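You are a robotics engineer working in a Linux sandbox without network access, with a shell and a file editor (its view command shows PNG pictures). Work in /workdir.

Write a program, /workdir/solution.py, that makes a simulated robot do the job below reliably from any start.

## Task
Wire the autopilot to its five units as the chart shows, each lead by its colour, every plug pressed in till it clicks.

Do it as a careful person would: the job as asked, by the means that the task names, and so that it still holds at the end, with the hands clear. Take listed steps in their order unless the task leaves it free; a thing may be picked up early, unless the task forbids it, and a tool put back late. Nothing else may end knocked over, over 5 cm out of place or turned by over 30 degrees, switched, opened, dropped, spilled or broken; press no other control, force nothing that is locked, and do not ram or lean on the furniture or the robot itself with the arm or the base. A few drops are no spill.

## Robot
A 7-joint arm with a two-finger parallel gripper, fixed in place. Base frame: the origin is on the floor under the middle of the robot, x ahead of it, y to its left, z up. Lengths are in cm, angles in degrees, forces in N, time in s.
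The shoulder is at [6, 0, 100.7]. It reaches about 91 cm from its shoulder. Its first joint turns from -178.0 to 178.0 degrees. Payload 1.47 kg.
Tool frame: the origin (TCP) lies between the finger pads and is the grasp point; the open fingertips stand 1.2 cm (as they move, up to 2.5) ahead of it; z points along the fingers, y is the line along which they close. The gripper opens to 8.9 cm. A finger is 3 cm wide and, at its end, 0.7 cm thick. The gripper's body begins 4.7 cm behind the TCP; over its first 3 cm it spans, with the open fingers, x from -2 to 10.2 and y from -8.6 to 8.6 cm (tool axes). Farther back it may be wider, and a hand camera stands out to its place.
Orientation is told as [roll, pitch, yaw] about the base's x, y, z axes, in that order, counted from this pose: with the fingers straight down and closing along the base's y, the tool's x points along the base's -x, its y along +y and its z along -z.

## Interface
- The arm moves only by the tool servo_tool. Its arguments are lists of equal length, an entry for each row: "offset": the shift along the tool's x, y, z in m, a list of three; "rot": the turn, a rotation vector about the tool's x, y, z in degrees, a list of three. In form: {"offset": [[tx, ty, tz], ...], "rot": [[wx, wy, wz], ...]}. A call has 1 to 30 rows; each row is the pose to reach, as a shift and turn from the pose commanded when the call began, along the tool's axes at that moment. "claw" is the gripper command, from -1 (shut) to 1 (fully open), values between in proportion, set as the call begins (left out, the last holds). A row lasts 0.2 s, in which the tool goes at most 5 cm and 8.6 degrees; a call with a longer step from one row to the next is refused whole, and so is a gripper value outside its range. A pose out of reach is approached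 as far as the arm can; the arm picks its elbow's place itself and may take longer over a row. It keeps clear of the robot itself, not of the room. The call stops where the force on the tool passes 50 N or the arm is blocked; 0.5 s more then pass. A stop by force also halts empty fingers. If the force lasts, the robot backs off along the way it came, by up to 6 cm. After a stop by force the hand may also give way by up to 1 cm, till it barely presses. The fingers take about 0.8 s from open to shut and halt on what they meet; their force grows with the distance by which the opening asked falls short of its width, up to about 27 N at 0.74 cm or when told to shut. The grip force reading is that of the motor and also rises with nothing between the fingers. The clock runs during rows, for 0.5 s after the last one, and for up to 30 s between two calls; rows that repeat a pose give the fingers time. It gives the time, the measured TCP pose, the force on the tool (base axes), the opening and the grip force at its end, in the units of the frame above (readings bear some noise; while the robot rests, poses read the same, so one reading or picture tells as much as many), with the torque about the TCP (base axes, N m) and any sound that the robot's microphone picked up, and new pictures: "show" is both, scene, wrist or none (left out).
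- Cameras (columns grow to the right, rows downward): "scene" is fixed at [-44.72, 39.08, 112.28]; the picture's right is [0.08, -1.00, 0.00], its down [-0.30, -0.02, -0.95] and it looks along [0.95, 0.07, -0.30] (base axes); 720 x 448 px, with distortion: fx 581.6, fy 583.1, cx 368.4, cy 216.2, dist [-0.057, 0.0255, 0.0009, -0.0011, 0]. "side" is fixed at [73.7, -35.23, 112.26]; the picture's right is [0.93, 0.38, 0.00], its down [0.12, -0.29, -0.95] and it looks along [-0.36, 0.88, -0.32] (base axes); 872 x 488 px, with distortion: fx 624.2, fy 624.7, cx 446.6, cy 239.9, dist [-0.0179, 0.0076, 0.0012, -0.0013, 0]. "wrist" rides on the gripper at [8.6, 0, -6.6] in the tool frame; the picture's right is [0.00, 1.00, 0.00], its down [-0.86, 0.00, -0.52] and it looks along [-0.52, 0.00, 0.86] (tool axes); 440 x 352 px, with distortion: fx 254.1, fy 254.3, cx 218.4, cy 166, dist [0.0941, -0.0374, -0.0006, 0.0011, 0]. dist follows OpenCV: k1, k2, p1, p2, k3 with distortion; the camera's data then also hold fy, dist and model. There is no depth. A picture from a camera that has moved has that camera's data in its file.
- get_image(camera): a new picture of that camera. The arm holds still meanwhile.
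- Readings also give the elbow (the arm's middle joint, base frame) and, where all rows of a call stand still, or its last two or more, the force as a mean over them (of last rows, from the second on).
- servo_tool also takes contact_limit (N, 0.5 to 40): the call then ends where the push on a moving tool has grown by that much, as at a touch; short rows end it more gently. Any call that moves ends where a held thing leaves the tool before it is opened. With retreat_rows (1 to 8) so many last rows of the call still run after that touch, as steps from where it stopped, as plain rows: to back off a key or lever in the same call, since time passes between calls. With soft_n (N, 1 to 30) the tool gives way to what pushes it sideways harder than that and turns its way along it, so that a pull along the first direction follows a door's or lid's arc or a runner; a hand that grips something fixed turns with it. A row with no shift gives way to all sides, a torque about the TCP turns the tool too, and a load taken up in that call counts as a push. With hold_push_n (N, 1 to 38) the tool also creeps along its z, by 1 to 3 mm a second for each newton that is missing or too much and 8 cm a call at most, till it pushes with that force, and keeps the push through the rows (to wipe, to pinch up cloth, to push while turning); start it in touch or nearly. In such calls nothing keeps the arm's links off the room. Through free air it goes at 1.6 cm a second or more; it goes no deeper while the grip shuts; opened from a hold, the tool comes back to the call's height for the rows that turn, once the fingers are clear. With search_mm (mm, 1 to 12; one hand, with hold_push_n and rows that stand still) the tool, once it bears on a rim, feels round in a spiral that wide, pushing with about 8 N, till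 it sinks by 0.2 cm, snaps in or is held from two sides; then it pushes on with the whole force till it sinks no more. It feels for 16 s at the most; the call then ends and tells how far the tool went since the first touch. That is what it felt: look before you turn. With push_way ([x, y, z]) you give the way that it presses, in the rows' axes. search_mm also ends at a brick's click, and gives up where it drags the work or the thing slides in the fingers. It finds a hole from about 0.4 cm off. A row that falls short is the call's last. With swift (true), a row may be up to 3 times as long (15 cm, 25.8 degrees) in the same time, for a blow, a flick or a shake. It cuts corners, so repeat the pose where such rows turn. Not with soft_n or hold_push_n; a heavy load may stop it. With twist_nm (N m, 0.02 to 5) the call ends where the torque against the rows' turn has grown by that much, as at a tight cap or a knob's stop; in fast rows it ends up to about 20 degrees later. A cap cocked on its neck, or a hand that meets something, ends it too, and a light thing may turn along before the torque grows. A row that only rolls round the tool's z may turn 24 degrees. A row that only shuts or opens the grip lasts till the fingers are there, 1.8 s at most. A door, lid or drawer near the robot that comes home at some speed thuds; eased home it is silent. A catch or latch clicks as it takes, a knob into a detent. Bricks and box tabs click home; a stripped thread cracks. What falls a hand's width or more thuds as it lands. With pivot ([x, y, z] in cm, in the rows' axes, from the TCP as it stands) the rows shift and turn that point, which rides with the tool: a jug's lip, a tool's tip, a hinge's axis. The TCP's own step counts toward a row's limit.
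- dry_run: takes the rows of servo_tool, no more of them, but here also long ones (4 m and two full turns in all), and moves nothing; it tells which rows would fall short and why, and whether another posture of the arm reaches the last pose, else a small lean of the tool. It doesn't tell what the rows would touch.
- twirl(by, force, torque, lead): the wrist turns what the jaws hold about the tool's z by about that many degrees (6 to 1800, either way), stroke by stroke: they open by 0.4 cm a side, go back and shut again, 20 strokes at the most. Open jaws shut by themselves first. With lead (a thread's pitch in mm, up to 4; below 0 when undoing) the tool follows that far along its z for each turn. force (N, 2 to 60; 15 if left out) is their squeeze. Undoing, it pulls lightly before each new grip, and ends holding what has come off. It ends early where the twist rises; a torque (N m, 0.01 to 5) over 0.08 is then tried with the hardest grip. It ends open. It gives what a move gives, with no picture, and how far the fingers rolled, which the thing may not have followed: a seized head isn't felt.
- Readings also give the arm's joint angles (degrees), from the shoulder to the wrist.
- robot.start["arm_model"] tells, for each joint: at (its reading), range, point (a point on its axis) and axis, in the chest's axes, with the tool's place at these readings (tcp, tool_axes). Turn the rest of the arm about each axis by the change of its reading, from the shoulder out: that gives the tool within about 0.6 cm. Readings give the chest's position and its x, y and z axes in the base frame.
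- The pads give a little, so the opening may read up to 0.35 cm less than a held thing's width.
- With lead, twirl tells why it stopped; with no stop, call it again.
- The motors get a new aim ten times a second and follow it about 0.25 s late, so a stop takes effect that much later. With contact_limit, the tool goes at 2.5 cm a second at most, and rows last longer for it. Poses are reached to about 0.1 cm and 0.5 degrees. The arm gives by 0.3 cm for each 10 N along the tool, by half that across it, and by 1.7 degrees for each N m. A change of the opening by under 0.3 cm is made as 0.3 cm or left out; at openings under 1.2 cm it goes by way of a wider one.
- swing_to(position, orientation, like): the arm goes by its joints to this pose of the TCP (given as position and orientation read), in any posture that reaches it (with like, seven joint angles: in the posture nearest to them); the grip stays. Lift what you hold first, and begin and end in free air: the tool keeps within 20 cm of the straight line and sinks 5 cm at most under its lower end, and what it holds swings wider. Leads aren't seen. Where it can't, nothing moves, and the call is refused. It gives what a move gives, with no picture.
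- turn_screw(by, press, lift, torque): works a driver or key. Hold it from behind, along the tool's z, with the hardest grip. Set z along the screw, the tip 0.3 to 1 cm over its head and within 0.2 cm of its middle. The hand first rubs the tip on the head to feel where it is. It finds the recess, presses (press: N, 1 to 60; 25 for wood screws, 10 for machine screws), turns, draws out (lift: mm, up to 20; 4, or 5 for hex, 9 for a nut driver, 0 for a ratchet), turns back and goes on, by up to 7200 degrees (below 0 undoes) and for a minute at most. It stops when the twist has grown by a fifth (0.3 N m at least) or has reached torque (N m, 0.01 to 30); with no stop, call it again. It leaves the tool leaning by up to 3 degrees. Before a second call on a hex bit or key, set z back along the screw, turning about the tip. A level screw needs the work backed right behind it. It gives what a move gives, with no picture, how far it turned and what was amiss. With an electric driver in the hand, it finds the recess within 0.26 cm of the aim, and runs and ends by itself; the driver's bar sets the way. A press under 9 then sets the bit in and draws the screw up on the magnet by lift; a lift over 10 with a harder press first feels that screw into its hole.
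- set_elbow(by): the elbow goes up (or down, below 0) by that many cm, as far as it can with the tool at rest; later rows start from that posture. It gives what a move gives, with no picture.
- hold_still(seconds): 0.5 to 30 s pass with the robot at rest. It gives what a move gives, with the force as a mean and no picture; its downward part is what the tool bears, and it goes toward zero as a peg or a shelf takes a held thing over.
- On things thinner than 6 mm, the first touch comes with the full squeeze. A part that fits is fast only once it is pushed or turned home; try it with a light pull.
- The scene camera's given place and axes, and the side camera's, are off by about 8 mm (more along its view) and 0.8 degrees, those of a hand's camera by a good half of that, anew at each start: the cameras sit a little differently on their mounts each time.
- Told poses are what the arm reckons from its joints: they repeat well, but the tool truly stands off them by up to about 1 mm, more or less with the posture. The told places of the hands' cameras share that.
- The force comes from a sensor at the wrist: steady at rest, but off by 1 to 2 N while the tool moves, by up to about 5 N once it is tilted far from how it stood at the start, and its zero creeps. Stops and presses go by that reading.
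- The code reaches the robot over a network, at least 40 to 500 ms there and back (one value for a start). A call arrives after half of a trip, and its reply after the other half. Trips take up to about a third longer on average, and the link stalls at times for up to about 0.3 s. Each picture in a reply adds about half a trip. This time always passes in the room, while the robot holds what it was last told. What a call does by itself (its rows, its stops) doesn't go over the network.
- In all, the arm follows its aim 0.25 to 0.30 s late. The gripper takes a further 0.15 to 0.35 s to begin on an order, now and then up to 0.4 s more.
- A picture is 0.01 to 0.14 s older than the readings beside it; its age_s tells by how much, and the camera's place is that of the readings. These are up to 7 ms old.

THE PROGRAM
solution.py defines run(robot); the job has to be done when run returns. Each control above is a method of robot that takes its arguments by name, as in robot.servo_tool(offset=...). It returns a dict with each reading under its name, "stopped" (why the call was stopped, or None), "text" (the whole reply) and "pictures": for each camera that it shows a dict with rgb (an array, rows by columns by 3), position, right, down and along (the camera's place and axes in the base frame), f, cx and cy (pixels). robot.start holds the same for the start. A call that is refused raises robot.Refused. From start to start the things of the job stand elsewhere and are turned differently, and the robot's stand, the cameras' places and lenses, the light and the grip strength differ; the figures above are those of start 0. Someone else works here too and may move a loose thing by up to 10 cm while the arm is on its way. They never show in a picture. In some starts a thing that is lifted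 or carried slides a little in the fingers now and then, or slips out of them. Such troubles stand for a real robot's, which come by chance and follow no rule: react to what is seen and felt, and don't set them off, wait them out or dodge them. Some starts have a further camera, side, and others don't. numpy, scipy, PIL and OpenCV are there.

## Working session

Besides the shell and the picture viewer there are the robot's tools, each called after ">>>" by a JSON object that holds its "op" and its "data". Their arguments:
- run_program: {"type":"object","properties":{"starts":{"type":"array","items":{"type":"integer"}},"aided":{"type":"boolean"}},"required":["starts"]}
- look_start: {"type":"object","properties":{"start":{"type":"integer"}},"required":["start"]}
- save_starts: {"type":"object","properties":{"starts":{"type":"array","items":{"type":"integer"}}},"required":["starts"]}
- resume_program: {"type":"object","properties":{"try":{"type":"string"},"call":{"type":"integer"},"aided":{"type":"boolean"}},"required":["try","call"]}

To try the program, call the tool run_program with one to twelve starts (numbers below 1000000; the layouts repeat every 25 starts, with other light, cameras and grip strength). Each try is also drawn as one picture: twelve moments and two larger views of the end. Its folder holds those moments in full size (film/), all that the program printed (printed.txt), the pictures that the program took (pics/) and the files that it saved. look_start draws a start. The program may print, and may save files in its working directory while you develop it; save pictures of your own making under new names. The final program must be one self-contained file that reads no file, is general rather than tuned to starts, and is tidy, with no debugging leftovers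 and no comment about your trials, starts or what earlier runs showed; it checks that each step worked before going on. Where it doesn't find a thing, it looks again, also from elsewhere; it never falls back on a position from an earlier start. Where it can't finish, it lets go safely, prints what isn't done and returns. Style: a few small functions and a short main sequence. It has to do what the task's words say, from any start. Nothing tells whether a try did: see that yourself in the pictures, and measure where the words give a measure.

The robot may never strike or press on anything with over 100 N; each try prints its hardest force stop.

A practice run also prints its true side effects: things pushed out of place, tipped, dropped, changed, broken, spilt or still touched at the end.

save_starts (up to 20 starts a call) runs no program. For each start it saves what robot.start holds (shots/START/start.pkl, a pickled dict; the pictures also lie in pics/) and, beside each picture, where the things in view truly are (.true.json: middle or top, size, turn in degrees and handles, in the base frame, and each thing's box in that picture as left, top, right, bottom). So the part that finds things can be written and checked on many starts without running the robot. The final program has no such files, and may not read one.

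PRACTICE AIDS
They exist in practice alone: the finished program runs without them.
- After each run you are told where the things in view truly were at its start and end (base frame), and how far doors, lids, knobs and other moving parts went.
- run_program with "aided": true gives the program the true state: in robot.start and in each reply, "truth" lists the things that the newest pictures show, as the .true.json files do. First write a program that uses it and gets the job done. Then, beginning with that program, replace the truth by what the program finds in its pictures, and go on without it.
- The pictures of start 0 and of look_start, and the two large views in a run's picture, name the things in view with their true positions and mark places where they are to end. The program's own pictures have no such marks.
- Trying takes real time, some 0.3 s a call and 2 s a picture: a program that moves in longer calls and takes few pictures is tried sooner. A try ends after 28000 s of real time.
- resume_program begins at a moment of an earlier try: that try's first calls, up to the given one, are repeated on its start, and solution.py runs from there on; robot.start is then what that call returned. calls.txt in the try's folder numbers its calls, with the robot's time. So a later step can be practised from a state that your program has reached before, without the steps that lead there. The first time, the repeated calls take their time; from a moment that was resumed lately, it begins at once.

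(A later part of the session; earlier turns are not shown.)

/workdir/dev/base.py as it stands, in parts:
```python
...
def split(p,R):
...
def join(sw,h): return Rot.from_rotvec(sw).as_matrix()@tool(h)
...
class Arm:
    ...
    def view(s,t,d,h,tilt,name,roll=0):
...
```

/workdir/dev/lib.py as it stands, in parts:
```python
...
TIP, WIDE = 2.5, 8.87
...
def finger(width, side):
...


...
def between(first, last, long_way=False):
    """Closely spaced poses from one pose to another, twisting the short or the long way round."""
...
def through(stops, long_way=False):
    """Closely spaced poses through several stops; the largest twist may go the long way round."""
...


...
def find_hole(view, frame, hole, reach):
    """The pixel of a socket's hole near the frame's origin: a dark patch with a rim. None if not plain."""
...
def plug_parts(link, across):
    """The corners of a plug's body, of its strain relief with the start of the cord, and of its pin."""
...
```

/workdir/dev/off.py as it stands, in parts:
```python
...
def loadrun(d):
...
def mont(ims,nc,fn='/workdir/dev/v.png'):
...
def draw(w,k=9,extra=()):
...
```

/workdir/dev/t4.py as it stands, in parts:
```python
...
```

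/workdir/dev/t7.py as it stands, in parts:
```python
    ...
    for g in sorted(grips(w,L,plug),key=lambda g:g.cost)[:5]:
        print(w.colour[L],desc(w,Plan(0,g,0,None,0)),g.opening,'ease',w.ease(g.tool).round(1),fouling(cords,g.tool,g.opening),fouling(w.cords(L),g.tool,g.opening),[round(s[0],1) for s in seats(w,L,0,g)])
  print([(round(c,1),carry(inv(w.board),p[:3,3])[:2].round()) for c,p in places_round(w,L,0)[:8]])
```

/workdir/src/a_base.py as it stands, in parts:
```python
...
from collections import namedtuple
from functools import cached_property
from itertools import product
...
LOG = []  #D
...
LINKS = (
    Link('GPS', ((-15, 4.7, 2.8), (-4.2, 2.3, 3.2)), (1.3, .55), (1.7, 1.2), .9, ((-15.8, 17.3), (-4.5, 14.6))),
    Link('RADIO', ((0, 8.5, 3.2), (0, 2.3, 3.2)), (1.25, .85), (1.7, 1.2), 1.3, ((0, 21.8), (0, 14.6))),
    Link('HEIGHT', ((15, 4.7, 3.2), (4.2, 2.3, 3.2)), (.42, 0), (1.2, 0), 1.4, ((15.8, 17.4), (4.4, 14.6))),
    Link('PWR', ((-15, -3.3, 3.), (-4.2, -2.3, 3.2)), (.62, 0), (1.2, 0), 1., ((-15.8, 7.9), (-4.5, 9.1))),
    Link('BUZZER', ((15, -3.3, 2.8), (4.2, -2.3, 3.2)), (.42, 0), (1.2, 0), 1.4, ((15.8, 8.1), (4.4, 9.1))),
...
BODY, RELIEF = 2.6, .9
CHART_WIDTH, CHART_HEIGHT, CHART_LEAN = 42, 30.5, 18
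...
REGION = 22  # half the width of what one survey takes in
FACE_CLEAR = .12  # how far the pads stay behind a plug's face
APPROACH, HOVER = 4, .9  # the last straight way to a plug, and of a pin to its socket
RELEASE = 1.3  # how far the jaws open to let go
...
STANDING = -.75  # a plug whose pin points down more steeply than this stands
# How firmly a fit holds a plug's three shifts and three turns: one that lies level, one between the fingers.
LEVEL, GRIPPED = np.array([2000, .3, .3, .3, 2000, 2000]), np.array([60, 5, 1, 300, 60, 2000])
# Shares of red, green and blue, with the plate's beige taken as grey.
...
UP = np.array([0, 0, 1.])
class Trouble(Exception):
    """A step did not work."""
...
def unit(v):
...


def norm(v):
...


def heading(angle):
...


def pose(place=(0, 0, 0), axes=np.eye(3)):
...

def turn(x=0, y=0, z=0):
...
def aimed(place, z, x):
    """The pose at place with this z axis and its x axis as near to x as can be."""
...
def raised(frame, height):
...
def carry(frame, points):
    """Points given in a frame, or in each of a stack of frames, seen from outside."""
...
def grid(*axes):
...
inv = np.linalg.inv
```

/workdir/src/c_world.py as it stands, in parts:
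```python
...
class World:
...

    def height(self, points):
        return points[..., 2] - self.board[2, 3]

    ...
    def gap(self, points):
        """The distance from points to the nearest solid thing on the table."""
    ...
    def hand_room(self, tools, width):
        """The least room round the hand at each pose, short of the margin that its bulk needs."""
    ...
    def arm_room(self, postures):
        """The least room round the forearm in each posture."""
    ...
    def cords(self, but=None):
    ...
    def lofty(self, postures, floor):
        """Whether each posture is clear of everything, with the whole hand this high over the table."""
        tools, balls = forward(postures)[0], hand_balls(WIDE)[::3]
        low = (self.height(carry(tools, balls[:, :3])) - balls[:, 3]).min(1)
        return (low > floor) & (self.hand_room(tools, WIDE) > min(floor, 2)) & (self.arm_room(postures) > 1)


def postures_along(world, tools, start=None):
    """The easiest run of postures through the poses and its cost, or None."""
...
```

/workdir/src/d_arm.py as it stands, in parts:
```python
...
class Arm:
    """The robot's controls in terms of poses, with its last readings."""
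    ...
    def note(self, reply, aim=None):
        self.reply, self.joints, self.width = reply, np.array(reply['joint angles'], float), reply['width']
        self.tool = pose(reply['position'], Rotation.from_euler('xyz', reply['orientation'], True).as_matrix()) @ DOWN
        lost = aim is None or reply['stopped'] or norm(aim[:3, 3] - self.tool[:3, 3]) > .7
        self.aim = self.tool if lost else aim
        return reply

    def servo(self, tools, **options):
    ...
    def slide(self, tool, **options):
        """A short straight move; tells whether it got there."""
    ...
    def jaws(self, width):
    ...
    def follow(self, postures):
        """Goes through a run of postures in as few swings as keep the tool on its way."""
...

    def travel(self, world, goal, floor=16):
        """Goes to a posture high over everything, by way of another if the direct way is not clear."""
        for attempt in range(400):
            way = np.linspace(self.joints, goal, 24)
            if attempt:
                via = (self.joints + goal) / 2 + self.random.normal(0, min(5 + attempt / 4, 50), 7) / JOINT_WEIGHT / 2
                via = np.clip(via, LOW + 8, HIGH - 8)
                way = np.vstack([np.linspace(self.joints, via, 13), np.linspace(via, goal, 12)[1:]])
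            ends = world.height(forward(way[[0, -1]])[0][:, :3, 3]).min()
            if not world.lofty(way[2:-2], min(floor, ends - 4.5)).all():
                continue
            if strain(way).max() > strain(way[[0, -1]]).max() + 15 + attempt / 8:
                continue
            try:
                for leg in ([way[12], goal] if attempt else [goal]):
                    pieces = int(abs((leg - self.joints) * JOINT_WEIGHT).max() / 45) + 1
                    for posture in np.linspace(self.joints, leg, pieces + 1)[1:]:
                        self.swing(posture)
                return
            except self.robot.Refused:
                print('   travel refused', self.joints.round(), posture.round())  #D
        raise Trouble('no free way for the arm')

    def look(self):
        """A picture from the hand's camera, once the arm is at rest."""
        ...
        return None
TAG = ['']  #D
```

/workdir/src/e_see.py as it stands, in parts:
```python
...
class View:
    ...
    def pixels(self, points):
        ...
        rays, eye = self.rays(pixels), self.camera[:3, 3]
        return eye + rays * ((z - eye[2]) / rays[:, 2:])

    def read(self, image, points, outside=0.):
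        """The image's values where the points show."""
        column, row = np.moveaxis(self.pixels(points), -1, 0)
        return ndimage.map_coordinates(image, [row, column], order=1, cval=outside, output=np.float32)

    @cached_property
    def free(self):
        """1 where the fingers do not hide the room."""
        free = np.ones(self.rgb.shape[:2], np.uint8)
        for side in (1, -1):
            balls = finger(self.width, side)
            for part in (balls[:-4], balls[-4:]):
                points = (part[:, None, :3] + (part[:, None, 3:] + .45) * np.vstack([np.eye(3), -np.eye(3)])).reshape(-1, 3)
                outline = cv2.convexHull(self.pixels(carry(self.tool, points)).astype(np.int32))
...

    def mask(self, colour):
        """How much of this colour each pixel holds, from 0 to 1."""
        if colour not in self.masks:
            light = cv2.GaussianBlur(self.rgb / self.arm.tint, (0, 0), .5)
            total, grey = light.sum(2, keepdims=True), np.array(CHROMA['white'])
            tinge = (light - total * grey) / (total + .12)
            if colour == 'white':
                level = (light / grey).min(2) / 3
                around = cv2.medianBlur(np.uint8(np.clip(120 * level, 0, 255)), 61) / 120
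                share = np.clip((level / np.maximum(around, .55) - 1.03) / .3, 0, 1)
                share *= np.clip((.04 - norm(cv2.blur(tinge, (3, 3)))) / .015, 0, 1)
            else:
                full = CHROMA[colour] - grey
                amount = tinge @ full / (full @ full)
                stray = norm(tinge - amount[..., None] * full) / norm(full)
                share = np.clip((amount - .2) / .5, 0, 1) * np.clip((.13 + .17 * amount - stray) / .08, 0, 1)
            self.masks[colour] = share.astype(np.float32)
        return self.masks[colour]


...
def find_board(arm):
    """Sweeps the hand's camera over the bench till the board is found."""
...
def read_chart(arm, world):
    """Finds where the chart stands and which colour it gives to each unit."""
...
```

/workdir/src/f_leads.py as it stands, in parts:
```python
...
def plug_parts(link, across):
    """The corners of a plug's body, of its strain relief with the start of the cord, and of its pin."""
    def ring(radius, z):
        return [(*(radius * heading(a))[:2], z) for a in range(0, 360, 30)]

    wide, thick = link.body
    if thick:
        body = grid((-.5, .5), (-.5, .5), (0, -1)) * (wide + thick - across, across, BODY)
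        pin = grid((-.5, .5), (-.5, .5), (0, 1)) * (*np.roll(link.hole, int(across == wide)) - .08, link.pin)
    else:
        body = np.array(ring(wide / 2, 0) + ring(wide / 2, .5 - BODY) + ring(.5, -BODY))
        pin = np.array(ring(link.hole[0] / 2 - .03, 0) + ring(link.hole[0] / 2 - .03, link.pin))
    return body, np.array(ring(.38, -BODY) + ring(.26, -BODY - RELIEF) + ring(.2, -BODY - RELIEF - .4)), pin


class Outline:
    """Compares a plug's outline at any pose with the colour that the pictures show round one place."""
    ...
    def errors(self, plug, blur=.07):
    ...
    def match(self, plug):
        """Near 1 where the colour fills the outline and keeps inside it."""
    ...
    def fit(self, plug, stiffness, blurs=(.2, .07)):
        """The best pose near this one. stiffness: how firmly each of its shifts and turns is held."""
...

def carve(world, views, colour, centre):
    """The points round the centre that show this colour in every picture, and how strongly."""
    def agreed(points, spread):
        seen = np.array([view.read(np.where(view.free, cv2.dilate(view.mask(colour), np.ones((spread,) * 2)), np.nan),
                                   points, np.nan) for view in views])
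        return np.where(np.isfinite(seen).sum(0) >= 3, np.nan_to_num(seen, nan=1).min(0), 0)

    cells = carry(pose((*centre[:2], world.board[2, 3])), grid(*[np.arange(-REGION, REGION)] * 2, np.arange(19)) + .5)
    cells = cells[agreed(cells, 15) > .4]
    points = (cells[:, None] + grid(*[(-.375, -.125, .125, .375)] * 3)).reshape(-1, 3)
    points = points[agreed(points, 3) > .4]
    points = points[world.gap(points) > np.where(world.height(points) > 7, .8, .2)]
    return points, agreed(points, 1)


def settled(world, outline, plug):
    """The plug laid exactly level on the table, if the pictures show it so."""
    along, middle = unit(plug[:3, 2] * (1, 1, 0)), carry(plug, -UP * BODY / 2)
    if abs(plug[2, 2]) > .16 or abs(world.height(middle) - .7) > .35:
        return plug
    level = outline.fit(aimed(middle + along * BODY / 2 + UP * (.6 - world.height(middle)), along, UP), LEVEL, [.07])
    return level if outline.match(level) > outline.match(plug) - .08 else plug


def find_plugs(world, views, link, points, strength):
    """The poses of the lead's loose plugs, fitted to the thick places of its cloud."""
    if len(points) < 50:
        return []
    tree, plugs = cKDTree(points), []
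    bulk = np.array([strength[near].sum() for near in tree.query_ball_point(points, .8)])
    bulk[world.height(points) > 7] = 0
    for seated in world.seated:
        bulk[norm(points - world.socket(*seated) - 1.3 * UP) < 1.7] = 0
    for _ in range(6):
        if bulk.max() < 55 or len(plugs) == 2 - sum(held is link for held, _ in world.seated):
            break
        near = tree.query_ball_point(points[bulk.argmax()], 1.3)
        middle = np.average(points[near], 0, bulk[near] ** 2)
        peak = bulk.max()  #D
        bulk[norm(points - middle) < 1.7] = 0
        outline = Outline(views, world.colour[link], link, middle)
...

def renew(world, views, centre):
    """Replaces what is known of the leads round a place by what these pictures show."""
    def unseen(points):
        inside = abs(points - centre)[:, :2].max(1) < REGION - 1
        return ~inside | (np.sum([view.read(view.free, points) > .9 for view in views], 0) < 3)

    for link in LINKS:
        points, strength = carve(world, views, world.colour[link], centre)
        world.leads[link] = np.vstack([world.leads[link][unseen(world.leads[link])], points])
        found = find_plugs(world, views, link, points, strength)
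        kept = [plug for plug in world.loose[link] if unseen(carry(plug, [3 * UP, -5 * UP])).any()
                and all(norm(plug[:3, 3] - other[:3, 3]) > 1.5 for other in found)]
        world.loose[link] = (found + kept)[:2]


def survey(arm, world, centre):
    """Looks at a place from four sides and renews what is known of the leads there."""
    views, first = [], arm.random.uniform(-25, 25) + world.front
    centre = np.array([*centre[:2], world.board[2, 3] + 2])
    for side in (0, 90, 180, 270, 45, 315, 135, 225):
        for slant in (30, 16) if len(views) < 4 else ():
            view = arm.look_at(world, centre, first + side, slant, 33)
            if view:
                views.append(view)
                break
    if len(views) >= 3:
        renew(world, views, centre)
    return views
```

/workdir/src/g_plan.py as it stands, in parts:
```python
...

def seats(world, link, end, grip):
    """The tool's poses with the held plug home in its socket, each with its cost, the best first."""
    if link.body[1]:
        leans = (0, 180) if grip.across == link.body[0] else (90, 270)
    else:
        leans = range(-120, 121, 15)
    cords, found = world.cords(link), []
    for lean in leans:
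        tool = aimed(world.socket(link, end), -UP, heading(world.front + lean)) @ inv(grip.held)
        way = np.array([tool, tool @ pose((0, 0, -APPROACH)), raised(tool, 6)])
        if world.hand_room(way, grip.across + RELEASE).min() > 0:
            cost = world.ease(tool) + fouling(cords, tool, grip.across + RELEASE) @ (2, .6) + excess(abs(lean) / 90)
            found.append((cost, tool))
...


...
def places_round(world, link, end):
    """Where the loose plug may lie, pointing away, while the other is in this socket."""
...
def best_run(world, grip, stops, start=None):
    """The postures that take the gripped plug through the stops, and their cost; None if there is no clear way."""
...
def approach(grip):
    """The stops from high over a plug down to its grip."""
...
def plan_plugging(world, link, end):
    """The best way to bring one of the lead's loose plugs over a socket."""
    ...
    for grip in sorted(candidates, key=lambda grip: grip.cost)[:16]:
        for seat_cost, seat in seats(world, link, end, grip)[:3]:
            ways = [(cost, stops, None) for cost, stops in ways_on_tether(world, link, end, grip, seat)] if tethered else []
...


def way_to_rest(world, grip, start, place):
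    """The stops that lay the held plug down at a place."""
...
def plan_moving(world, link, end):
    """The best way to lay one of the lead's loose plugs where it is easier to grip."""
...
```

View /workdir/dev/v2.png

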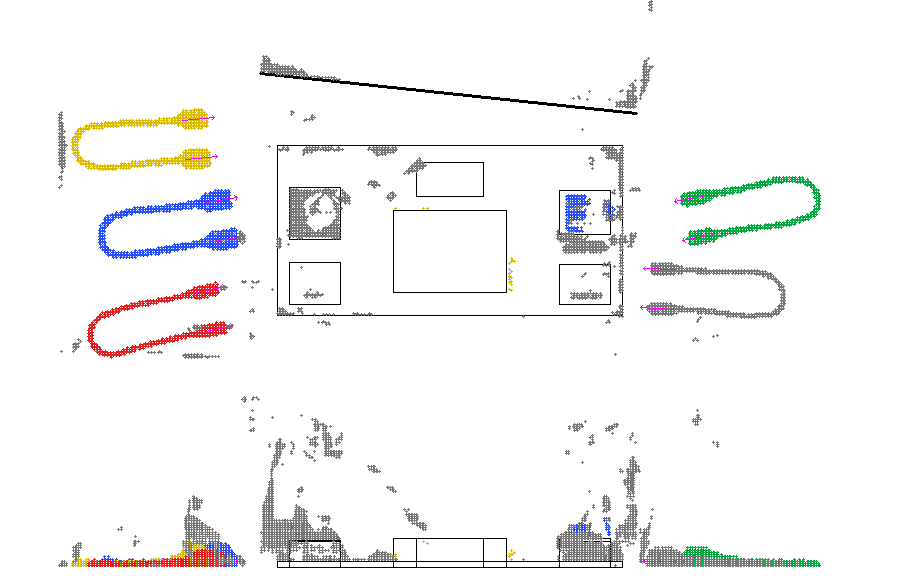

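View /workdir/dev/v.png

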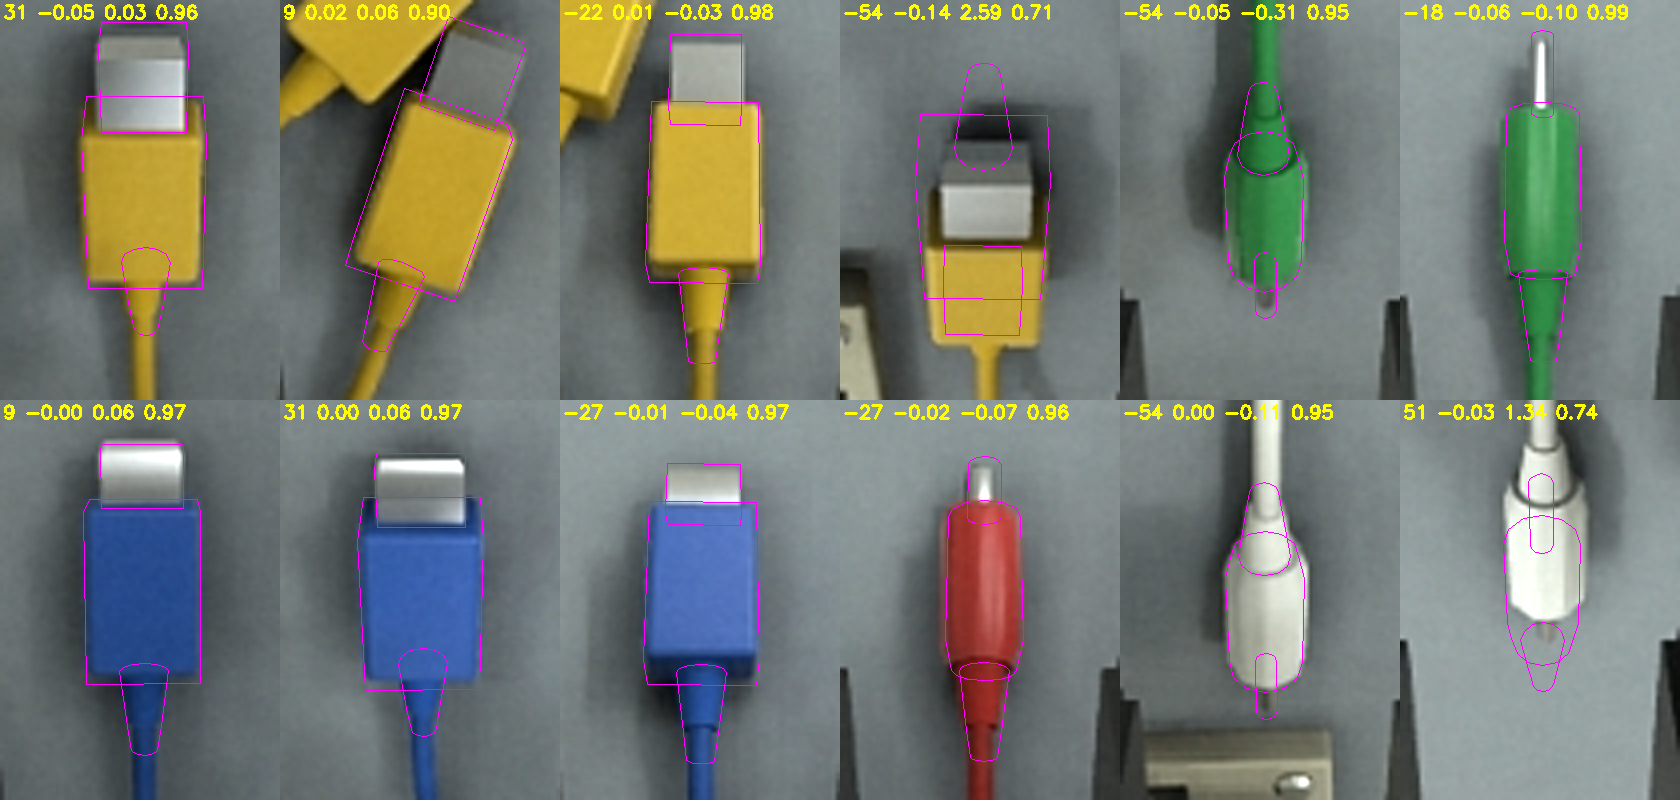

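```bash
cd /workdir; python3 - <<'E'
p='src/f_leads.py'; s=open(p).read()
s=s.replace("ring(wide / 2, 0) + ring(wide / 2, .5 - BODY) + ring(.5, -BODY))","ring(wide / 2, 0) + ring(wide / 2, -BODY))")
s=s.replace("ring(.38, -BODY) + ring(.26, -BODY - RELIEF) + ring(.2, -BODY - RELIEF - .4)","ring(.37, -BODY) + ring(.25, -BODY - RELIEF) + ring(.18, -BODY - RELIEF - .4)")
a=s.index('def carve('); b=s.index('def survey(')
s=s[:a]+'''def carve(world, views, colour, centre):
    """The points round the centre that show this colour in every picture, and how strongly."""
    def agreed(points, spread):
        seen = np.array([view.read(np.where(telling, cv2.dilate(view.mask(colour), np.ones((spread,) * 2)), np.nan),
                                   points, np.nan) for view, telling in zip(views, tellings)])
        return np.where(np.isfinite(seen).sum(0) >= 3, np.nan_to_num(seen, nan=1).min(0), 0)

    paper = carry(world.chart, grid((-.52, .52), [0], (0, 1.02)) * (CHART_WIDTH, 0, CHART_HEIGHT))
    tellings = [view.free & view.beside([paper] * (colour == 'white')) for view in views]
    cells = carry(pose((*centre[:2], world.board[2, 3])), grid(*[np.arange(-REGION, REGION)] * 2, np.arange(19)) + .5)
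    cells = cells[agreed(cells, 15) > .4]
    points = (cells[:, None] + grid(*[(-.375, -.125, .125, .375)] * 3)).reshape(-1, 3)
    points = points[agreed(points, 3) > .4]
    points = points[world.gap(points) > np.where(world.height(points) > 7, .8, .2)]
    return points, agreed(points, 1)


def settled(world, outline, link, plug):
    """The plug laid exactly level on the table, if the pictures show it nearly so."""
    along, middle = unit(plug[:3, 2] * (1, 1, 0)), carry(plug, -UP * BODY / 2)
    if abs(plug[2, 2]) > .16 or abs(world.height(middle) - .75) > .4:
        return plug
    on_edge = bool(link.body[1]) and abs(plug[2, 1]) > .75
    middle[2] = world.board[2, 3] + (link.body[0] / 2 if on_edge else .6)
    level = outline.fit(aimed(middle + along * BODY / 2, along, UP), LEVEL, [.07]) if not on_edge else \\
        outline.fit(aimed(middle + along * BODY / 2, along, np.cross(along, UP)), LEVEL[[1, 0, 2, 4, 3, 5]], [.07])
    return level if outline.match(level) > outline.match(plug) - .1 else plug


def find_plugs(world, views, link, points, strength):
    """The poses of the lead's loose plugs, fitted to the thick places of its cloud."""
    if len(points) < 50:
        return []
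    tree, plugs = cKDTree(points), []
    bulk = np.array([strength[near].sum() for near in tree.query_ball_point(points, .8)])
    bulk[world.height(points) > 7] = 0
    for seated in world.seated:
        bulk[norm(points - world.socket(*seated) - 1.3 * UP) < 1.9] = 0
    for _ in range(6):
        if bulk.max() < 55 or len(plugs) == 2 - len(world.seats(link)):
            break
        near = tree.query_ball_point(points[bulk.argmax()], 1.3)
        middle = np.average(points[near], 0, bulk[near] ** 2)
        bulk[norm(points - middle) < 1.7] = 0
        outline = Outline(views, world.colour[link], link, middle)
        if len(outline.windows) < 3:
            continue
        starts = [pose(middle) @ turn(z=yaw) @ turn(y=dip) @ aimed((1.1, 0, 0), (1, 0, 0), UP)
                  for yaw in range(0, 360, 20) for dip in (0, 35, 75)]
        starts.sort(key=lambda plug: norm(outline.errors(plug, .2)))
        flipped = next(plug for plug in starts if plug[:3, 2] @ starts[0][:3, 2] < -.3 + (starts[0][2, 2] < -.5))
        rolls = [turn()] + [turn(z=70)] * bool(link.body[1])
        plug = min((outline.fit(start @ roll, .3) for start in (starts[0], flipped) for roll in rolls),
                   key=lambda plug: norm(outline.errors(plug)))
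        FITS.append((link, 0, outline.match(plug), plug))  #D
        if outline.match(plug) > .62 and all(norm(plug[:3, 3] - other[:3, 3]) > 1 for other in plugs):
            plugs.append(settled(world, outline, link, plug))
            bulk[norm(points - carry(plug, -UP * 1.6)) < 2] = 0
    return plugs
FITS = []  #D


def cord_of(points, plugs):
    """The part of a cloud that hangs together with these plugs, with their true shape in place of their blur."""
    if not plugs or not len(points):
        return points
    bodies = carry(np.array(plugs), grid((-.3, .3), (-.5, 0, .5), np.arange(-BODY, .1, .2))).reshape(-1, 3)
    points = np.vstack([bodies, points])
    cells = np.int32(points - points.min(0))
    filled = np.zeros(cells.max(0) + 1, bool)
    filled[tuple(cells.T)] = True
    labels = ndimage.label(filled, np.ones((3, 3, 3)))[0][tuple(cells.T)]
    keep = np.isin(labels, labels[:len(bodies)]) & (cKDTree(bodies).query(points)[0] > 1.5)
    return np.vstack([bodies, points[keep]])


def check_seats(world, views):
    """Forgets each seated plug that the pictures show lifted or gone."""
    for link, end in list(world.seated):
        home = world.home(link, end)
        outline = Outline(views, world.colour[link], link, carry(home, -UP * BODY / 2))
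        if len(outline.windows) >= 3:
            plug = outline.fit(home, UPRIGHT)
            SEEN.append(f'{world.colour[link][0]}{end} {plug[2, 3] - home[2, 3]:.2f}/{outline.match(plug):.2f}')  #D
            if plug[2, 3] - home[2, 3] > .4 or outline.match(plug) < .4:
                print('  UNSEATED', SEEN[-1])  #D
                world.seated.remove((link, end))
                world.expected[link] = home[:3, 3]
SEEN = []  #D


def renew(world, views, centre):
    """Replaces what is known of the leads round a place by what these pictures show."""
    def unseen(points):
        inside = abs(points - centre)[:, :2].max(1) < REGION - 1
        return ~inside | (np.sum([view.read(view.free, points) > .9 for view in views], 0) < 3)

    check_seats(world, views)
    for link in LINKS:
        points, strength = carve(world, views, world.colour[link], centre)
        found = find_plugs(world, views, link, points, strength)
        kept = [plug for plug in world.loose[link] if unseen(carry(plug, [3 * UP, -5 * UP])).any()
                and all(norm(plug[:3, 3] - other[:3, 3]) > 1.5 for other in found)]
        world.loose[link] = (found + kept)[:2 - len(world.seats(link))]
        points = np.vstack([world.leads[link][unseen(world.leads[link])], points])
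        world.leads[link] = cord_of(points, world.loose[link] + world.seats(link))


'''+s[b:]
s=s.replace("""        renew(world, views, centre)
""","""        SEEN.clear(); LOG[-1]['centre'] = centre; LOG[-1]['n'] = len(views); LOG[-1]['before'] = snap(world)  #D
        renew(world, views, centre)
        if TAG[0] == 'done': print('   seats', *sorted(SEEN))  #D
""")
open(p,'w').write(s)

p='src/e_see.py'; s=open(p).read()
a=s.index('    @cached_property'); b=s.index('    def mask(')
s=s[:a]+'''    def beside(self, things):
        """1 where the picture shows none of these things, each given by its corners."""
        image = np.ones(self.rgb.shape[:2], np.uint8)
        for corners in things:
            cv2.fillConvexPoly(image, cv2.convexHull(self.pixels(corners).astype(np.int32)), 0)
        return image

    @cached_property
    def free(self):
        """1 where the fingers do not hide the room."""
        parts = [part for side in (1, -1) for part in np.split(finger(self.width, side), [-4])]
        star = np.vstack([np.eye(3), -np.eye(3)])[:, None]
        return self.beside(carry(self.tool, part[:, :3] + (part[:, 3:] + .45) * star).reshape(-1, 3) for part in parts)

'''+s[b:]
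open(p,'w').write(s)

p='src/c_world.py'; s=open(p).read()
s=s.replace('''    def height(self, points):''','''    def home(self, link, end, lean=0):
        """A plug's pose in its socket."""
        return aimed(self.socket(link, end), -UP, heading(self.front + lean))

    def seats(self, link):
        return [self.home(link, end) for end in (0, 1) if (link, end) in self.seated]

    def height(self, points):''')
s=s.replace('''        low = (self.height(carry(tools, balls[:, :3])) - balls[:, 3]).min(1)
        return (low > floor) & (self.hand_room(tools, WIDE) > min(floor, 2)) & (self.arm_room(postures) > 1)''','''        points = carry(tools, balls[:, :3])
        low = (self.height(points) - balls[:, 3]).min(1)
        room = (cKDTree(np.vstack([self.cords(), -UP])).query(points)[0] - balls[:, 3]).min(1)
        return (low > floor) & (np.minimum(self.hand_room(tools, WIDE), room) > 2) & (self.arm_room(postures) > 1)''')
open(p,'w').write(s)

p='src/a_base.py'; s=open(p).read()
s=s.replace("FACE_CLEAR = .12","FACE_CLEAR = .25")
s=s.replace('''one that lies level, one between the fingers.
LEVEL, GRIPPED = np.array([2000, .3, .3, .3, 2000, 2000]), np.array([60, 5, 1, 300, 60, 2000])''','''one that lies level, one in its socket.
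LEVEL, UPRIGHT = np.array([2000, .3, 3, .3, 2000, 2000]), np.array([30, 30, .3, 100, 100, 2000])''')
open(p,'w').write(s)

p='src/g_plan.py'; s=open(p).read()
s=s.replace("tool = aimed(world.socket(link, end), -UP, heading(world.front + lean)) @ inv(grip.held)","tool = world.home(link, end, lean) @ inv(grip.held)")
s=s.replace("def seats(world","def seatings(world").replace("in seats(world","in seatings(world")
open(p,'w').write(s)
E
cat > src/h_act.py <<'E'


# ---------------------------------------------------------------- handling the plugs

def go_through(arm, world, stops, grip=None):
    """Takes the tool through the stops from where it is."""
    run = best_run(world, grip, [arm.aim] + stops, arm.joints) if grip else \
        postures_along(world, through([arm.aim] + stops), arm.joints)
    if not run:
        raise Trouble('no way for the arm')
    arm.follow(run[0])


def holding(arm):
    """Whether the jaws' opening is that of a plug."""
    return arm.grip is not None and .95 < arm.width < 2.15


def close_on(arm, grip, tool):
    """Shuts the jaws on a plug. A flat one that jams by its edges is taken higher and pressed level."""
    arm.jaws(0)
    for _ in range(3):
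        if not grip.across + .1 < arm.width < 2.15:
            return
        print('   jammed', arm.width)  #D
        arm.jaws(arm.width + .7)
        arm.slide(raised(tool, .4))
        arm.jaws(0)
        arm.slide(tool, contact_limit=14)
        arm.jaws(0)


def take(arm, world, link, plan):
    """Comes down on a plug, looks once more and grips it."""
    grip = plan.grip
    arm.travel(world, plan.first)
    arm.jaws(grip.opening)
    go_through(arm, world, approach(grip)[1:2])
    TAG[0] = 'ready'  #D
    outline = Outline([arm.look()], world.colour[link], link, carry(grip.plug, -UP * BODY / 2), grip.across)
    plug = outline.fit(grip.plug, LEVEL) if outline.windows else None
    if plug is not None: print('   ready', round(outline.match(plug), 2), (inv(grip.plug) @ plug)[:3, 3], off(plug, link, world))  #D
    if plug is None or outline.match(plug) < .55 or norm(plug[:3, 3] - grip.plug[:3, 3]) > 1:
        raise Trouble('the plug is not where it was seen')
    tool = plug @ inv(grip.plug) @ grip.tool
    arm.slide(tool @ pose((0, 0, 1 - APPROACH)))
    arm.slide(tool, contact_limit=6)
    if norm(arm.tool[:3, 3] - tool[:3, 3]) > .5:
        raise Trouble('something is in the way of the fingers')
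    close_on(arm, grip, tool)
    arm.grip = grip._replace(tool=arm.aim, held=inv(arm.tool) @ tool @ grip.held)
    TAG[0] = 'grip'; arm.look()  #D
    print('   grip', arm.width, (inv(tool) @ arm.tool)[:3, 3], off(arm.tool @ arm.grip.held, link, world))  #D
    if not holding(arm):
        raise Trouble('the grip missed the plug')


def rise(arm, world):
    """Takes the empty hand up over the cords; where one has caught on it, dips and goes round."""
    for attempt in range(8):
        short = 22 - world.height(carry(arm.aim, TIP * UP))
        if short < 2:
            break
        back = -arm.aim[:3, 2] * (1, 1, 0) * short / 2
        ways = [pose(UP * short + back * share) @ arm.aim for share in (1, .4, 0, -.5)]
        runs = [postures_along(world, between(arm.aim, tool), arm.joints) for tool in ways]
        costs = [(run[1] if run else 200) + 3 * index + 500 * (world.hand_room(tool, arm.width)[0] < 1)
                 for index, (run, tool) in enumerate(zip(runs, ways))]
        if not arm.slide(ways[np.argmin(costs)], contact_limit=5):
            print('   rise stopped', short.round(), world.height(carry(arm.aim, TIP * UP)).round(), str(arm.reply['stopped'])[:70])  #D
            aside = arm.aim @ pose(((0, 4, -2), (0, -6, -2), (-4, 0, -2), (4, 2, -2))[attempt % 4])
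            if world.hand_room(raised(aside, -2), arm.width)[0] > 1:
                arm.slide(raised(arm.aim, -2), contact_limit=5)
                arm.slide(raised(aside, -2), contact_limit=5)
    arm.jaws(WIDE)


def let_go(arm, world):
    """Opens the jaws a little and draws the hand back and up."""
    if world.height(carry(arm.aim, TIP * UP)) < 18:
        arm.jaws(min(max(arm.width, 1.2) + RELEASE, 4))
        arm.slide(arm.aim @ pose((0, 0, -APPROACH)), contact_limit=6)
    arm.grip = None
    rise(arm, world)


def clicks(arm, **options):
    """Presses straight down; tells whether the plug was heard to click."""
    reply = arm.servo([arm.aim] * 8, hold_push_n=28, push_way=(-arm.aim[2, :3]).tolist(), **options)
    plug = arm.tool @ arm.grip.held; print('   press', options, reply.get('heard'), plug[:3, 3] - SOCK[0], np.degrees(np.arccos(-plug[2, 2])).round(1), reply.get('mean force'), reply.get('the tool went since the first touch'), str(reply['stopped'])[:50])  #D
    return 'snap' in str(reply.get('heard'))
SOCK = [0]  #D


def press_home(arm, world, link, end):
    """Lowers the held plug onto its socket, feels for the hole and presses till it clicks."""
    socket = world.socket(link, end)
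    SOCK[0] = socket  #D
    for reach in (4, 9):
        seat = aimed(socket, -UP, (arm.aim @ arm.grip.held)[:3, 0]) @ inv(arm.grip.held)
        arm.servo([raised(seat, link.pin + HOVER)] * 3)
        TAG[0] = 'hover'; arm.look()  #D
        print('   hover', arm.width, off(arm.tool @ arm.grip.held, link, world))  #D
        if not holding(arm):
            raise Trouble('the plug slipped out')
        arm.slide(raised(seat, link.pin + .2), contact_limit=4)
        if clicks(arm, search_mm=reach):
            return
        if (arm.tool @ arm.grip.held)[2, 3] - socket[2] < link.pin - .45:
            if clicks(arm) or press_higher(arm):
                return
        arm.slide(raised(arm.aim, link.pin + HOVER))
    raise Trouble('the plug did not click')


def press_higher(arm):
    """For a plug that stands in its socket with the fingers on the case: grips it higher and presses again."""
    arm.aim = arm.tool
    arm.jaws(arm.width + .6)
    arm.slide(raised(arm.aim, .4))
    arm.jaws(0)
    lower = pose(inv(arm.tool)[:3, :3] @ UP * -.4)
    arm.grip = arm.grip._replace(held=lower @ arm.grip.held)
    return holding(arm) and clicks(arm)


def put_down(arm, world, link, end):
    """Lays the held plug on a free part of the table."""
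    for _, place in places_round(world, link, 1 - end if world.seats(link) else end)[:12]:
        run = best_run(world, arm.grip, [arm.aim] + way_to_rest(world, arm.grip, arm.aim, place), arm.joints)
        if run:
            arm.follow(run[0])
            world.expected[link] = place[:3, 3]
            return


def locate(arm, world, link):
    """Looks for the lead's loose plugs: where they should be, where its cord shows, then all over the table."""
    everywhere = carry(world.board, [(-30, 4, 0), (30, 4, 0), (0, 6, 0), (-32, 18, 0), (32, 18, 0)])
    for place in (world.expected.get(link), None, *everywhere):
        if world.loose[link]:
            return
        if place is None:
            low = world.leads[link][world.height(world.leads[link]) < 4]
            place = np.median(low, 0) if len(low) > 100 else None
        if place is not None:
            TAG[0] = 'locate'  #D
            survey(arm, world, place)
    if not world.loose[link]:
        raise Trouble('no loose plug was found')


def plug_in(arm, world, link, may_move):
    """One try at the lead's next socket. A plug that cannot be gripped well is moved instead, if that is allowed."""
    locate(arm, world, link)
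    end = world.open_end(link)
    plan = plan_plugging(world, link, end)
    moving = plan_moving(world, link, end) if plan is None or may_move and plan.cost > 25 else None
    print(world.colour[link], end, 'plan', desc(world, plan), 'move', desc(world, moving), 't', arm.reply['clock'], 'n', len(LOG)); LOG[-1]['state'] = snap(world)  #D
    plan = moving if moving and (plan is None or moving.cost < plan.cost - 10) else plan
    if plan is None:
        world.expected[link] = world.loose[link][0][:3, 3]
        raise Trouble('the plug is out of reach')
    world.expected[link] = plan.grip.plug[:3, 3]
    take(arm, world, link, plan)
    if plan is not moving and abs(arm.width - plan.grip.across) > .15:
        raise Trouble('the plug sits askew in the fingers')
    world.leads[link] = np.zeros((0, 3))
    if plan.rest is not None:
        world.expected[link] = plan.rest
    TRACE[0] = world.colour[link] if TRACE[1] and end == 0 and plan is not moving else None  #D
    go_through(arm, world, plan.stops, arm.grip)
    TRACE[0] = None  #D
    if plan is not moving:
        press_home(arm, world, link, end)
        world.seated.add((link, end))
    let_go(arm, world)


def recover(arm, world, link):
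    """After a step that failed: lays down what is held and takes the hand clear."""
    if holding(arm) and world.height((arm.tool @ arm.grip.held)[:3, 3]) > 2.5:
        with suppress(Trouble, arm.robot.Refused):
            put_down(arm, world, link, world.open_end(link))
    let_go(arm, world)


def connect(arm, world, link):
    """Plugs in both ends of a lead, the unit's first, and looks whether they hold."""
    for attempt in range(10):
        try:
            plug_in(arm, world, link, attempt % 3 < 2)
        except (Trouble, arm.robot.Refused) as trouble:
            print('  TROUBLE', str(trouble)[:100], 't', arm.reply['clock'])  #D
            recover(arm, world, link)
        world.loose[link] = []
        if world.open_end(link) is None:
            TAG[0] = 'done'  #D
            survey(arm, world, (world.socket(link, 0) + world.socket(link, 1)) / 2)
        if world.open_end(link) is None:
            return


def next_link(world, waiting):
    """The back row goes first, as the hand leans over the front row; in it, the middle lead if it is easy."""
    back = [link for link in waiting if link.sockets[1][1] > 0]
    if len(back) < 2:
        return (back or waiting)[0]
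    plans = {link: plan_plugging(world, link, world.open_end(link)) for link in back}
    return min(back, key=lambda link: (plans[link].cost if plans[link] else 60) + 8 * abs(link.sockets[1][0]))


def wire_all(arm, world):
    """Works through the leads, then again through any that are not home."""
    for _ in range(3):
        tried = []
        while waiting := [link for link in world.unfinished() if link not in tried]:
            tried.append(next_link(world, waiting))
            connect(arm, world, tried[-1])
        TAG[0] = 'done'  #D
        survey(arm, world, world.board[:3, 3])
        if not world.unfinished():
            return


def run(robot):
    arm, world = Arm(robot), None
    try:
        world = find_board(arm)
        DBG.append(world)  #D
        read_chart(arm, world)
        TAG[0] = 'first'  #D
        for x in (28, -28):
            survey(arm, world, carry(world.board, (x, 4, 0)))
        wire_all(arm, world)
    except (Trouble, robot.Refused) as trouble:
        print('Stopped early:', trouble)
        if world:
            with suppress(Trouble, robot.Refused):
                let_go(arm, world)
    finally:  #D
        if world: pickle.dump(dict(log=LOG, board=world.board, chart=world.chart, fix=arm.mount_fix, tint=arm.tint), open('log.pkl', 'wb'))  #D
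    missing = [link.name for link in (world.unfinished() if world else LINKS)]
    print('Not wired: ' + ', '.join(missing) if missing else 'All five leads are wired.')
    print('t', arm.reply['clock'])  #D
DBG = []  #D
def snap(w): return dict(seated=[(LINKS.index(l), e) for l, e in w.seated], leads=[np.float32(w.leads[l]) for l in LINKS], loose=[list(w.loose[l]) for l in LINKS])  #D
def desc(w, p):  #D
    if not p: return 'none'  #D
    g = p.grip; loc = lambda x: carry(inv(w.board), x).round().astype(int)[:2]  #D
    return f"c{p.cost:.0f} g{g.cost:.0f} a{np.degrees(np.arcsin(g.held[2,2])):.0f}{'B' if g.held[0,2]>0 else 'A'} b{g.bend:.0f} w{g.across} at{loc(g.plug[:3,3])} dip{-np.degrees(np.arcsin(g.plug[2,2])):.0f} roll{np.degrees(np.arcsin(g.plug[2,1])):.0f}" + (f" rest{loc(p.rest)}" if p.rest is not None else '')  #D
def off(plug, link, w):  #D
    T = [t for t in LOG[-1]['truth'] or [] if t['name'] == w.colour[link] + ' plug']  #D
    if not T: return ''  #D
    m = carry(plug, -UP * (BODY - link.pin) / 2); t = min(T, key=lambda t: norm(m - t['centre']))  #D
    return f"true{plug[:3,:3].T @ (t['centre'] - m)} tilt {t['tilt']} vs {np.degrees(np.arccos(-plug[2,2])):.0f}"  #D
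E
python3 - <<'E'
p='/workdir/src/c_world.py'; s=open(p).read()
s=s.replace('''    def height(self, points):''','''    def open_end(self, link):
        return next((end for end in (0, 1) if (link, end) not in self.seated), None)

    def unfinished(self):
        return [link for link in LINKS if self.open_end(link) is not None]

    def height(self, points):''')
open(p,'w').write(s)
p='/workdir/src/a_base.py'; s=open(p).read()
s=s.replace("from functools","from contextlib import suppress\nfrom functools")
open(p,'w').write(s)
p='/workdir/src/d_arm.py'; s=open(p).read()
s=s.replace('''            at = to
''','''            at = to
            if TRACE[0]: self.trace()  #D
''')
s=s.replace('''    def travel(''','''    def trace(self):  #D
        r = self.robot.get_image(camera='scene'); B = inv(DBG[0].board)  #D
        print('      trace', carry(B, (self.tool @ self.grip.held)[:3, 3]).round(), [(carry(B, t['centre']).round().tolist(), t.get('tilt')) for t in r.get('truth') or [] if t['name'] == TRACE[0] + ' plug'])  #D
    def travel(''')
s=s.replace("TAG = ['']  #D","TAG = ['']; TRACE = [None, 1]  #D")
s=s.replace("""        self.reply, self.joints""","""        if reply.get('heard') and 'snap' not in str(reply['heard']): print('   HEARD', reply['heard'], reply['clock'])  #D
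        self.reply, self.joints""")
open(p,'w').write(s)
E
python3 build.py; cd dev; sed -i 's/seats(w/seatings(w/;s/round(s\[0\],1)/float(round(s[0],1))/' t7.py; python3 t7.py | cut -c1-150 | head -8; python3 t4.py; cat > t8.py <<'E'
from off import *
a,w,V=loadrun('015_start113')
D=[v for v in V if v.tag=='done']
w.seated={(L,e) for L in LINKS for e in (0,1)}-{(LINKS[0],1)}
renew(w,D[-4:],carry(w.board,(10,-3,2))); print(sorted(SEEN))
mont([draw(w)],1,'v3.png')
E
python3 t8.py
```

```text
blue c0 g2 a60B b1 w1.7 at[-25   6] dip0 roll0 3.3 ease 0.0 [0.18 0.  ] [0. 0.] [0.8]
blue c0 g3 a14A b1 w1.7 at[-25   6] dip0 roll0 3.3 ease 0.0 [0.18 0.  ] [0. 0.] []
blue c0 g3 a60B b1 w1.7 at[-25   6] dip0 roll0 2.6 ease 0.0 [0.18 0.  ] [0. 0.] [0.8]
blue c0 g3 a55B b1 w1.7 at[-25   6] dip0 roll0 3.3 ease 0.0 [0.18 0.  ] [0. 0.] [1.6]
blue c0 g3 a14A b1 w1.7 at[-25   6] dip0 roll0 2.6 ease 0.0 [0.18 0.  ] [0. 0.] []
blue c0 g2 a60B b-1 w1.7 at[-24   2] dip-0 roll-0 3.3 ease 0.1 [0.13 0.  ] [0. 0.] [0.8]
blue c0 g2 a14A b-1 w1.7 at[-24   2] dip-0 roll-0 3.3 ease 0.0 [0.13 0.  ] [0. 0.] []
blue c0 g3 a60B b-1 w1.7 at[-24   2] dip-0 roll-0 2.6 ease 0.1 [0.13 0.  ] [0. 0.] [0.8]
  UNSEATED w1 -0.22/0.32
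  UNSEATED w0 0.78/0.35
  UNSEATED g1 0.10/0.28
['g0 0.32/0.80', 'g1 0.10/0.28', 'r1 0.32/0.87', 'w0 0.78/0.35', 'w1 -0.22/0.32', 'y0 -0.02/0.86', 'y1 0.18/0.88']
```

```bash
cd /workdir/dev; cat > t9.py <<'E'
from off import *
a,w,V=loadrun('015_start113')
D=[v for v in V if v.tag=='done'][-4:]
ims=[]
for L,e in ((LINKS[2],0),(LINKS[2],1),(LINKS[4],0),(LINKS[4],1)):
  for v in D:
    P=w.home(L,e); u=v.pixels(carry(P,-UP*1.5)).astype(int); k=4
    for src in (v.rgb,np.repeat(v.mask(w.colour[L])[...,None]*255,3,2).astype(np.uint8)):
        im=cv2.resize(np.pad(src,((40,40),(40,40),(0,0)))[u[1]+15:u[1]+65,u[0]+15:u[0]+65],None,fx=k,fy=k,interpolation=cv2.INTER_CUBIC)
        for part in plug_parts(L,L.body[0])[:2]:
            h=cv2.convexHull(np.float32((v.pixels(carry(P,part))-u+(25,25)+.5)*k)); cv2.polylines(im,[h.astype(np.int32)],True,(255,0,255),1)
        ims.append(im)
mont(ims,8)
E
python3 t9.py
```

```text
(no output)
```

View /workdir/dev/v.png

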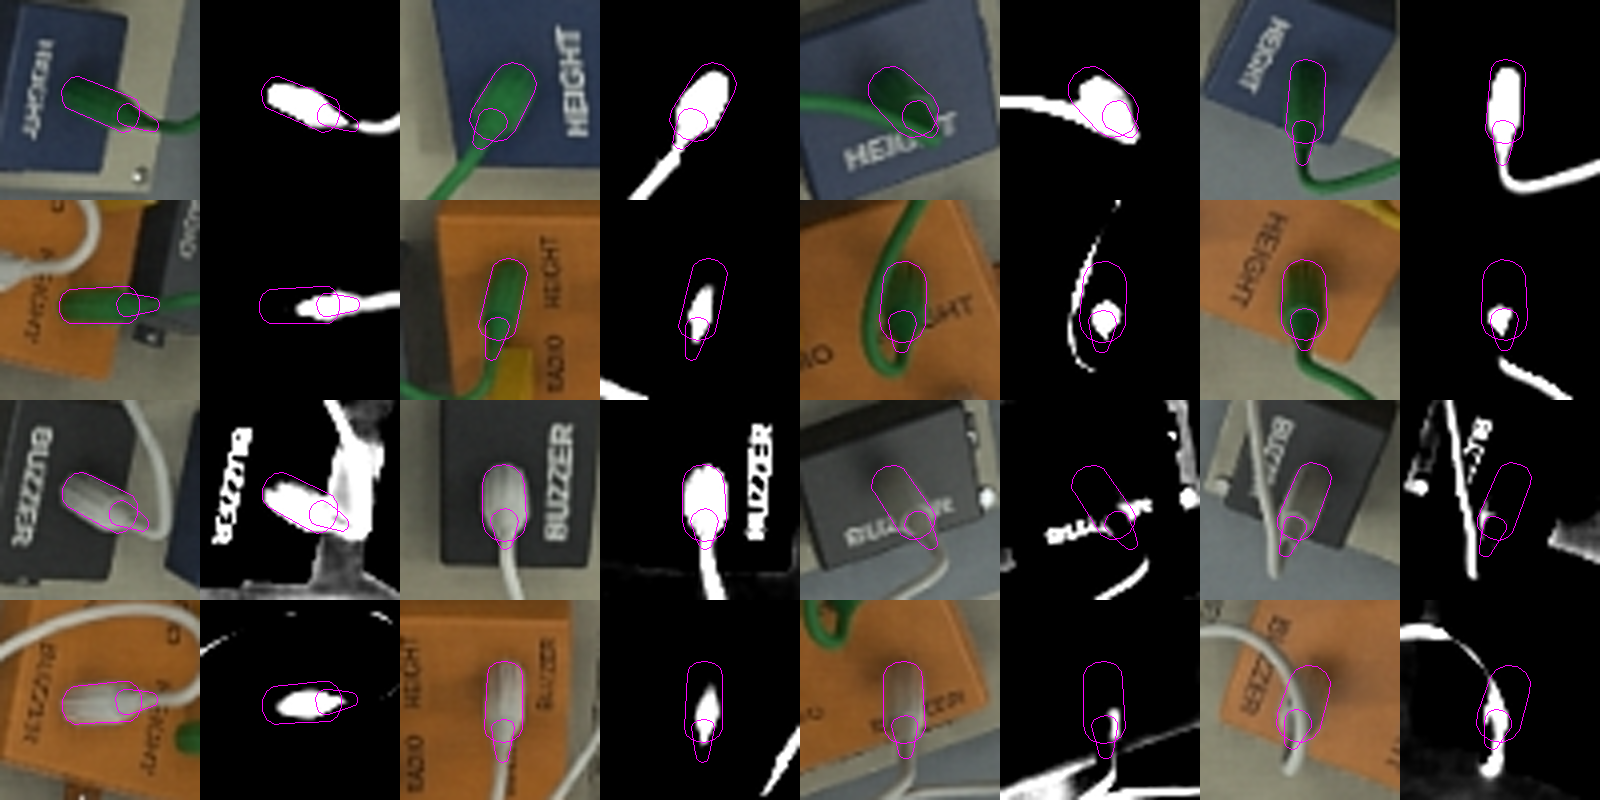

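```bash
cd /workdir/dev; cat > t10.py <<'E'
from off import *
import sys
def edge_strength(views, link, plug):
    body = plug_parts(link, link.body[0])[0]; steps=[]
    for view in views:
        corners = cv2.convexHull(np.float32(view.pixels(carry(plug, body))))[:, 0]
        sides = np.roll(corners, -1, 0) - corners
        places = corners + np.linspace(.05, .95, 10)[:, None, None] * sides
        normals = unit(sides[:, ::-1] * (1, -1))
        inner, outer = (np.stack([ndimage.map_coordinates(c, (places + s * normals).T[::-1], order=1, output=float) for c in np.moveaxis(view.rgb, -1, 0)],-1) for s in (-.9, .9))
        step = norm(inner - outer) / (norm(inner + outer) + 30)
        steps.append(np.average(np.sqrt(step).mean(1), weights=norm(sides)))
    return np.mean(steps)
a,w,V=loadrun(sys.argv[1])
G=[v for v in V if v.tag in('locate','done','first')]
R={0:[],1:[]}
for i in range(0,len(G)-3,4):
    vs=G[i:i+4]; T=[t for v in vs for t in v.truth if t['name'].endswith('plug')]
    for L in LINKS:
      for e in (0,1):
        P=w.home(L,e); ok=[v for v in vs if v.read(v.free,carry(P,[(0,0,0),(0,0,-4)])).min()>.99]
        if len(ok)<3: continue
        on=any(norm(t['centre']-w.socket(L,e))<1.2 for t in T)
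        H=np.arange(-.3,1.5,.1); sc=[edge_strength(ok,L,raised(P,h)) for h in H]
        holes=sum(find_hole(v,w.board@pose(L.sockets[e]),L.hole,.3) is not None for v in ok)
        R[on].append((w.colour[L][0]+str(e),holes,H[np.argmax(sc)],max(sc)))
for on in R:
    for k in sorted({r[0] for r in R[on]}):
        x=np.array([r[1:] for r in R[on] if r[0]==k]); print(on,k,len(x),x.min(0),x.max(0))
E
python3 t10.py 015_start113
```

```text
0 b0 14 [3.   0.2  0.14] [4.   1.4  0.22]
0 b1 6 [4.   0.4  0.18] [4.  0.6 0.2]
0 g0 4 [3.   0.3  0.15] [4.   1.4  0.16]
0 g1 3 [3.   0.3  0.14] [4.   0.9  0.15]
0 r0 16 [2.   0.   0.16] [4.   1.4  0.21]
0 r1 4 [3.   0.2  0.17] [4.  0.4 0.2]
0 w0 6 [3.   0.1  0.15] [4.   1.4  0.21]
0 w1 5 [3.   0.5  0.14] [4.   1.2  0.15]
0 y1 2 [4.  0.3 0.2] [4.  0.4 0.2]
1 b0 7 [ 0.   -0.1   0.39] [0.   0.   0.47]
1 g0 4 [ 0.   -0.2   0.35] [ 0.   -0.1   0.38]
1 g1 3 [ 0.   -0.1   0.42] [ 0.   -0.1   0.46]
1 r0 2 [ 0.   -0.1   0.38] [0.   0.   0.44]
1 r1 2 [ 0.   -0.1   0.35] [ 0.   -0.1   0.42]
1 w0 2 [ 0.   -0.1   0.42] [ 0.   -0.1   0.51]
1 w1 1 [ 0.   -0.1   0.34] [ 0.   -0.1   0.34]
1 y0 6 [ 0.   -0.1   0.36] [0.   0.1  0.39]
1 y1 4 [ 0.   -0.1   0.27] [0.  0.  0.3]
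```

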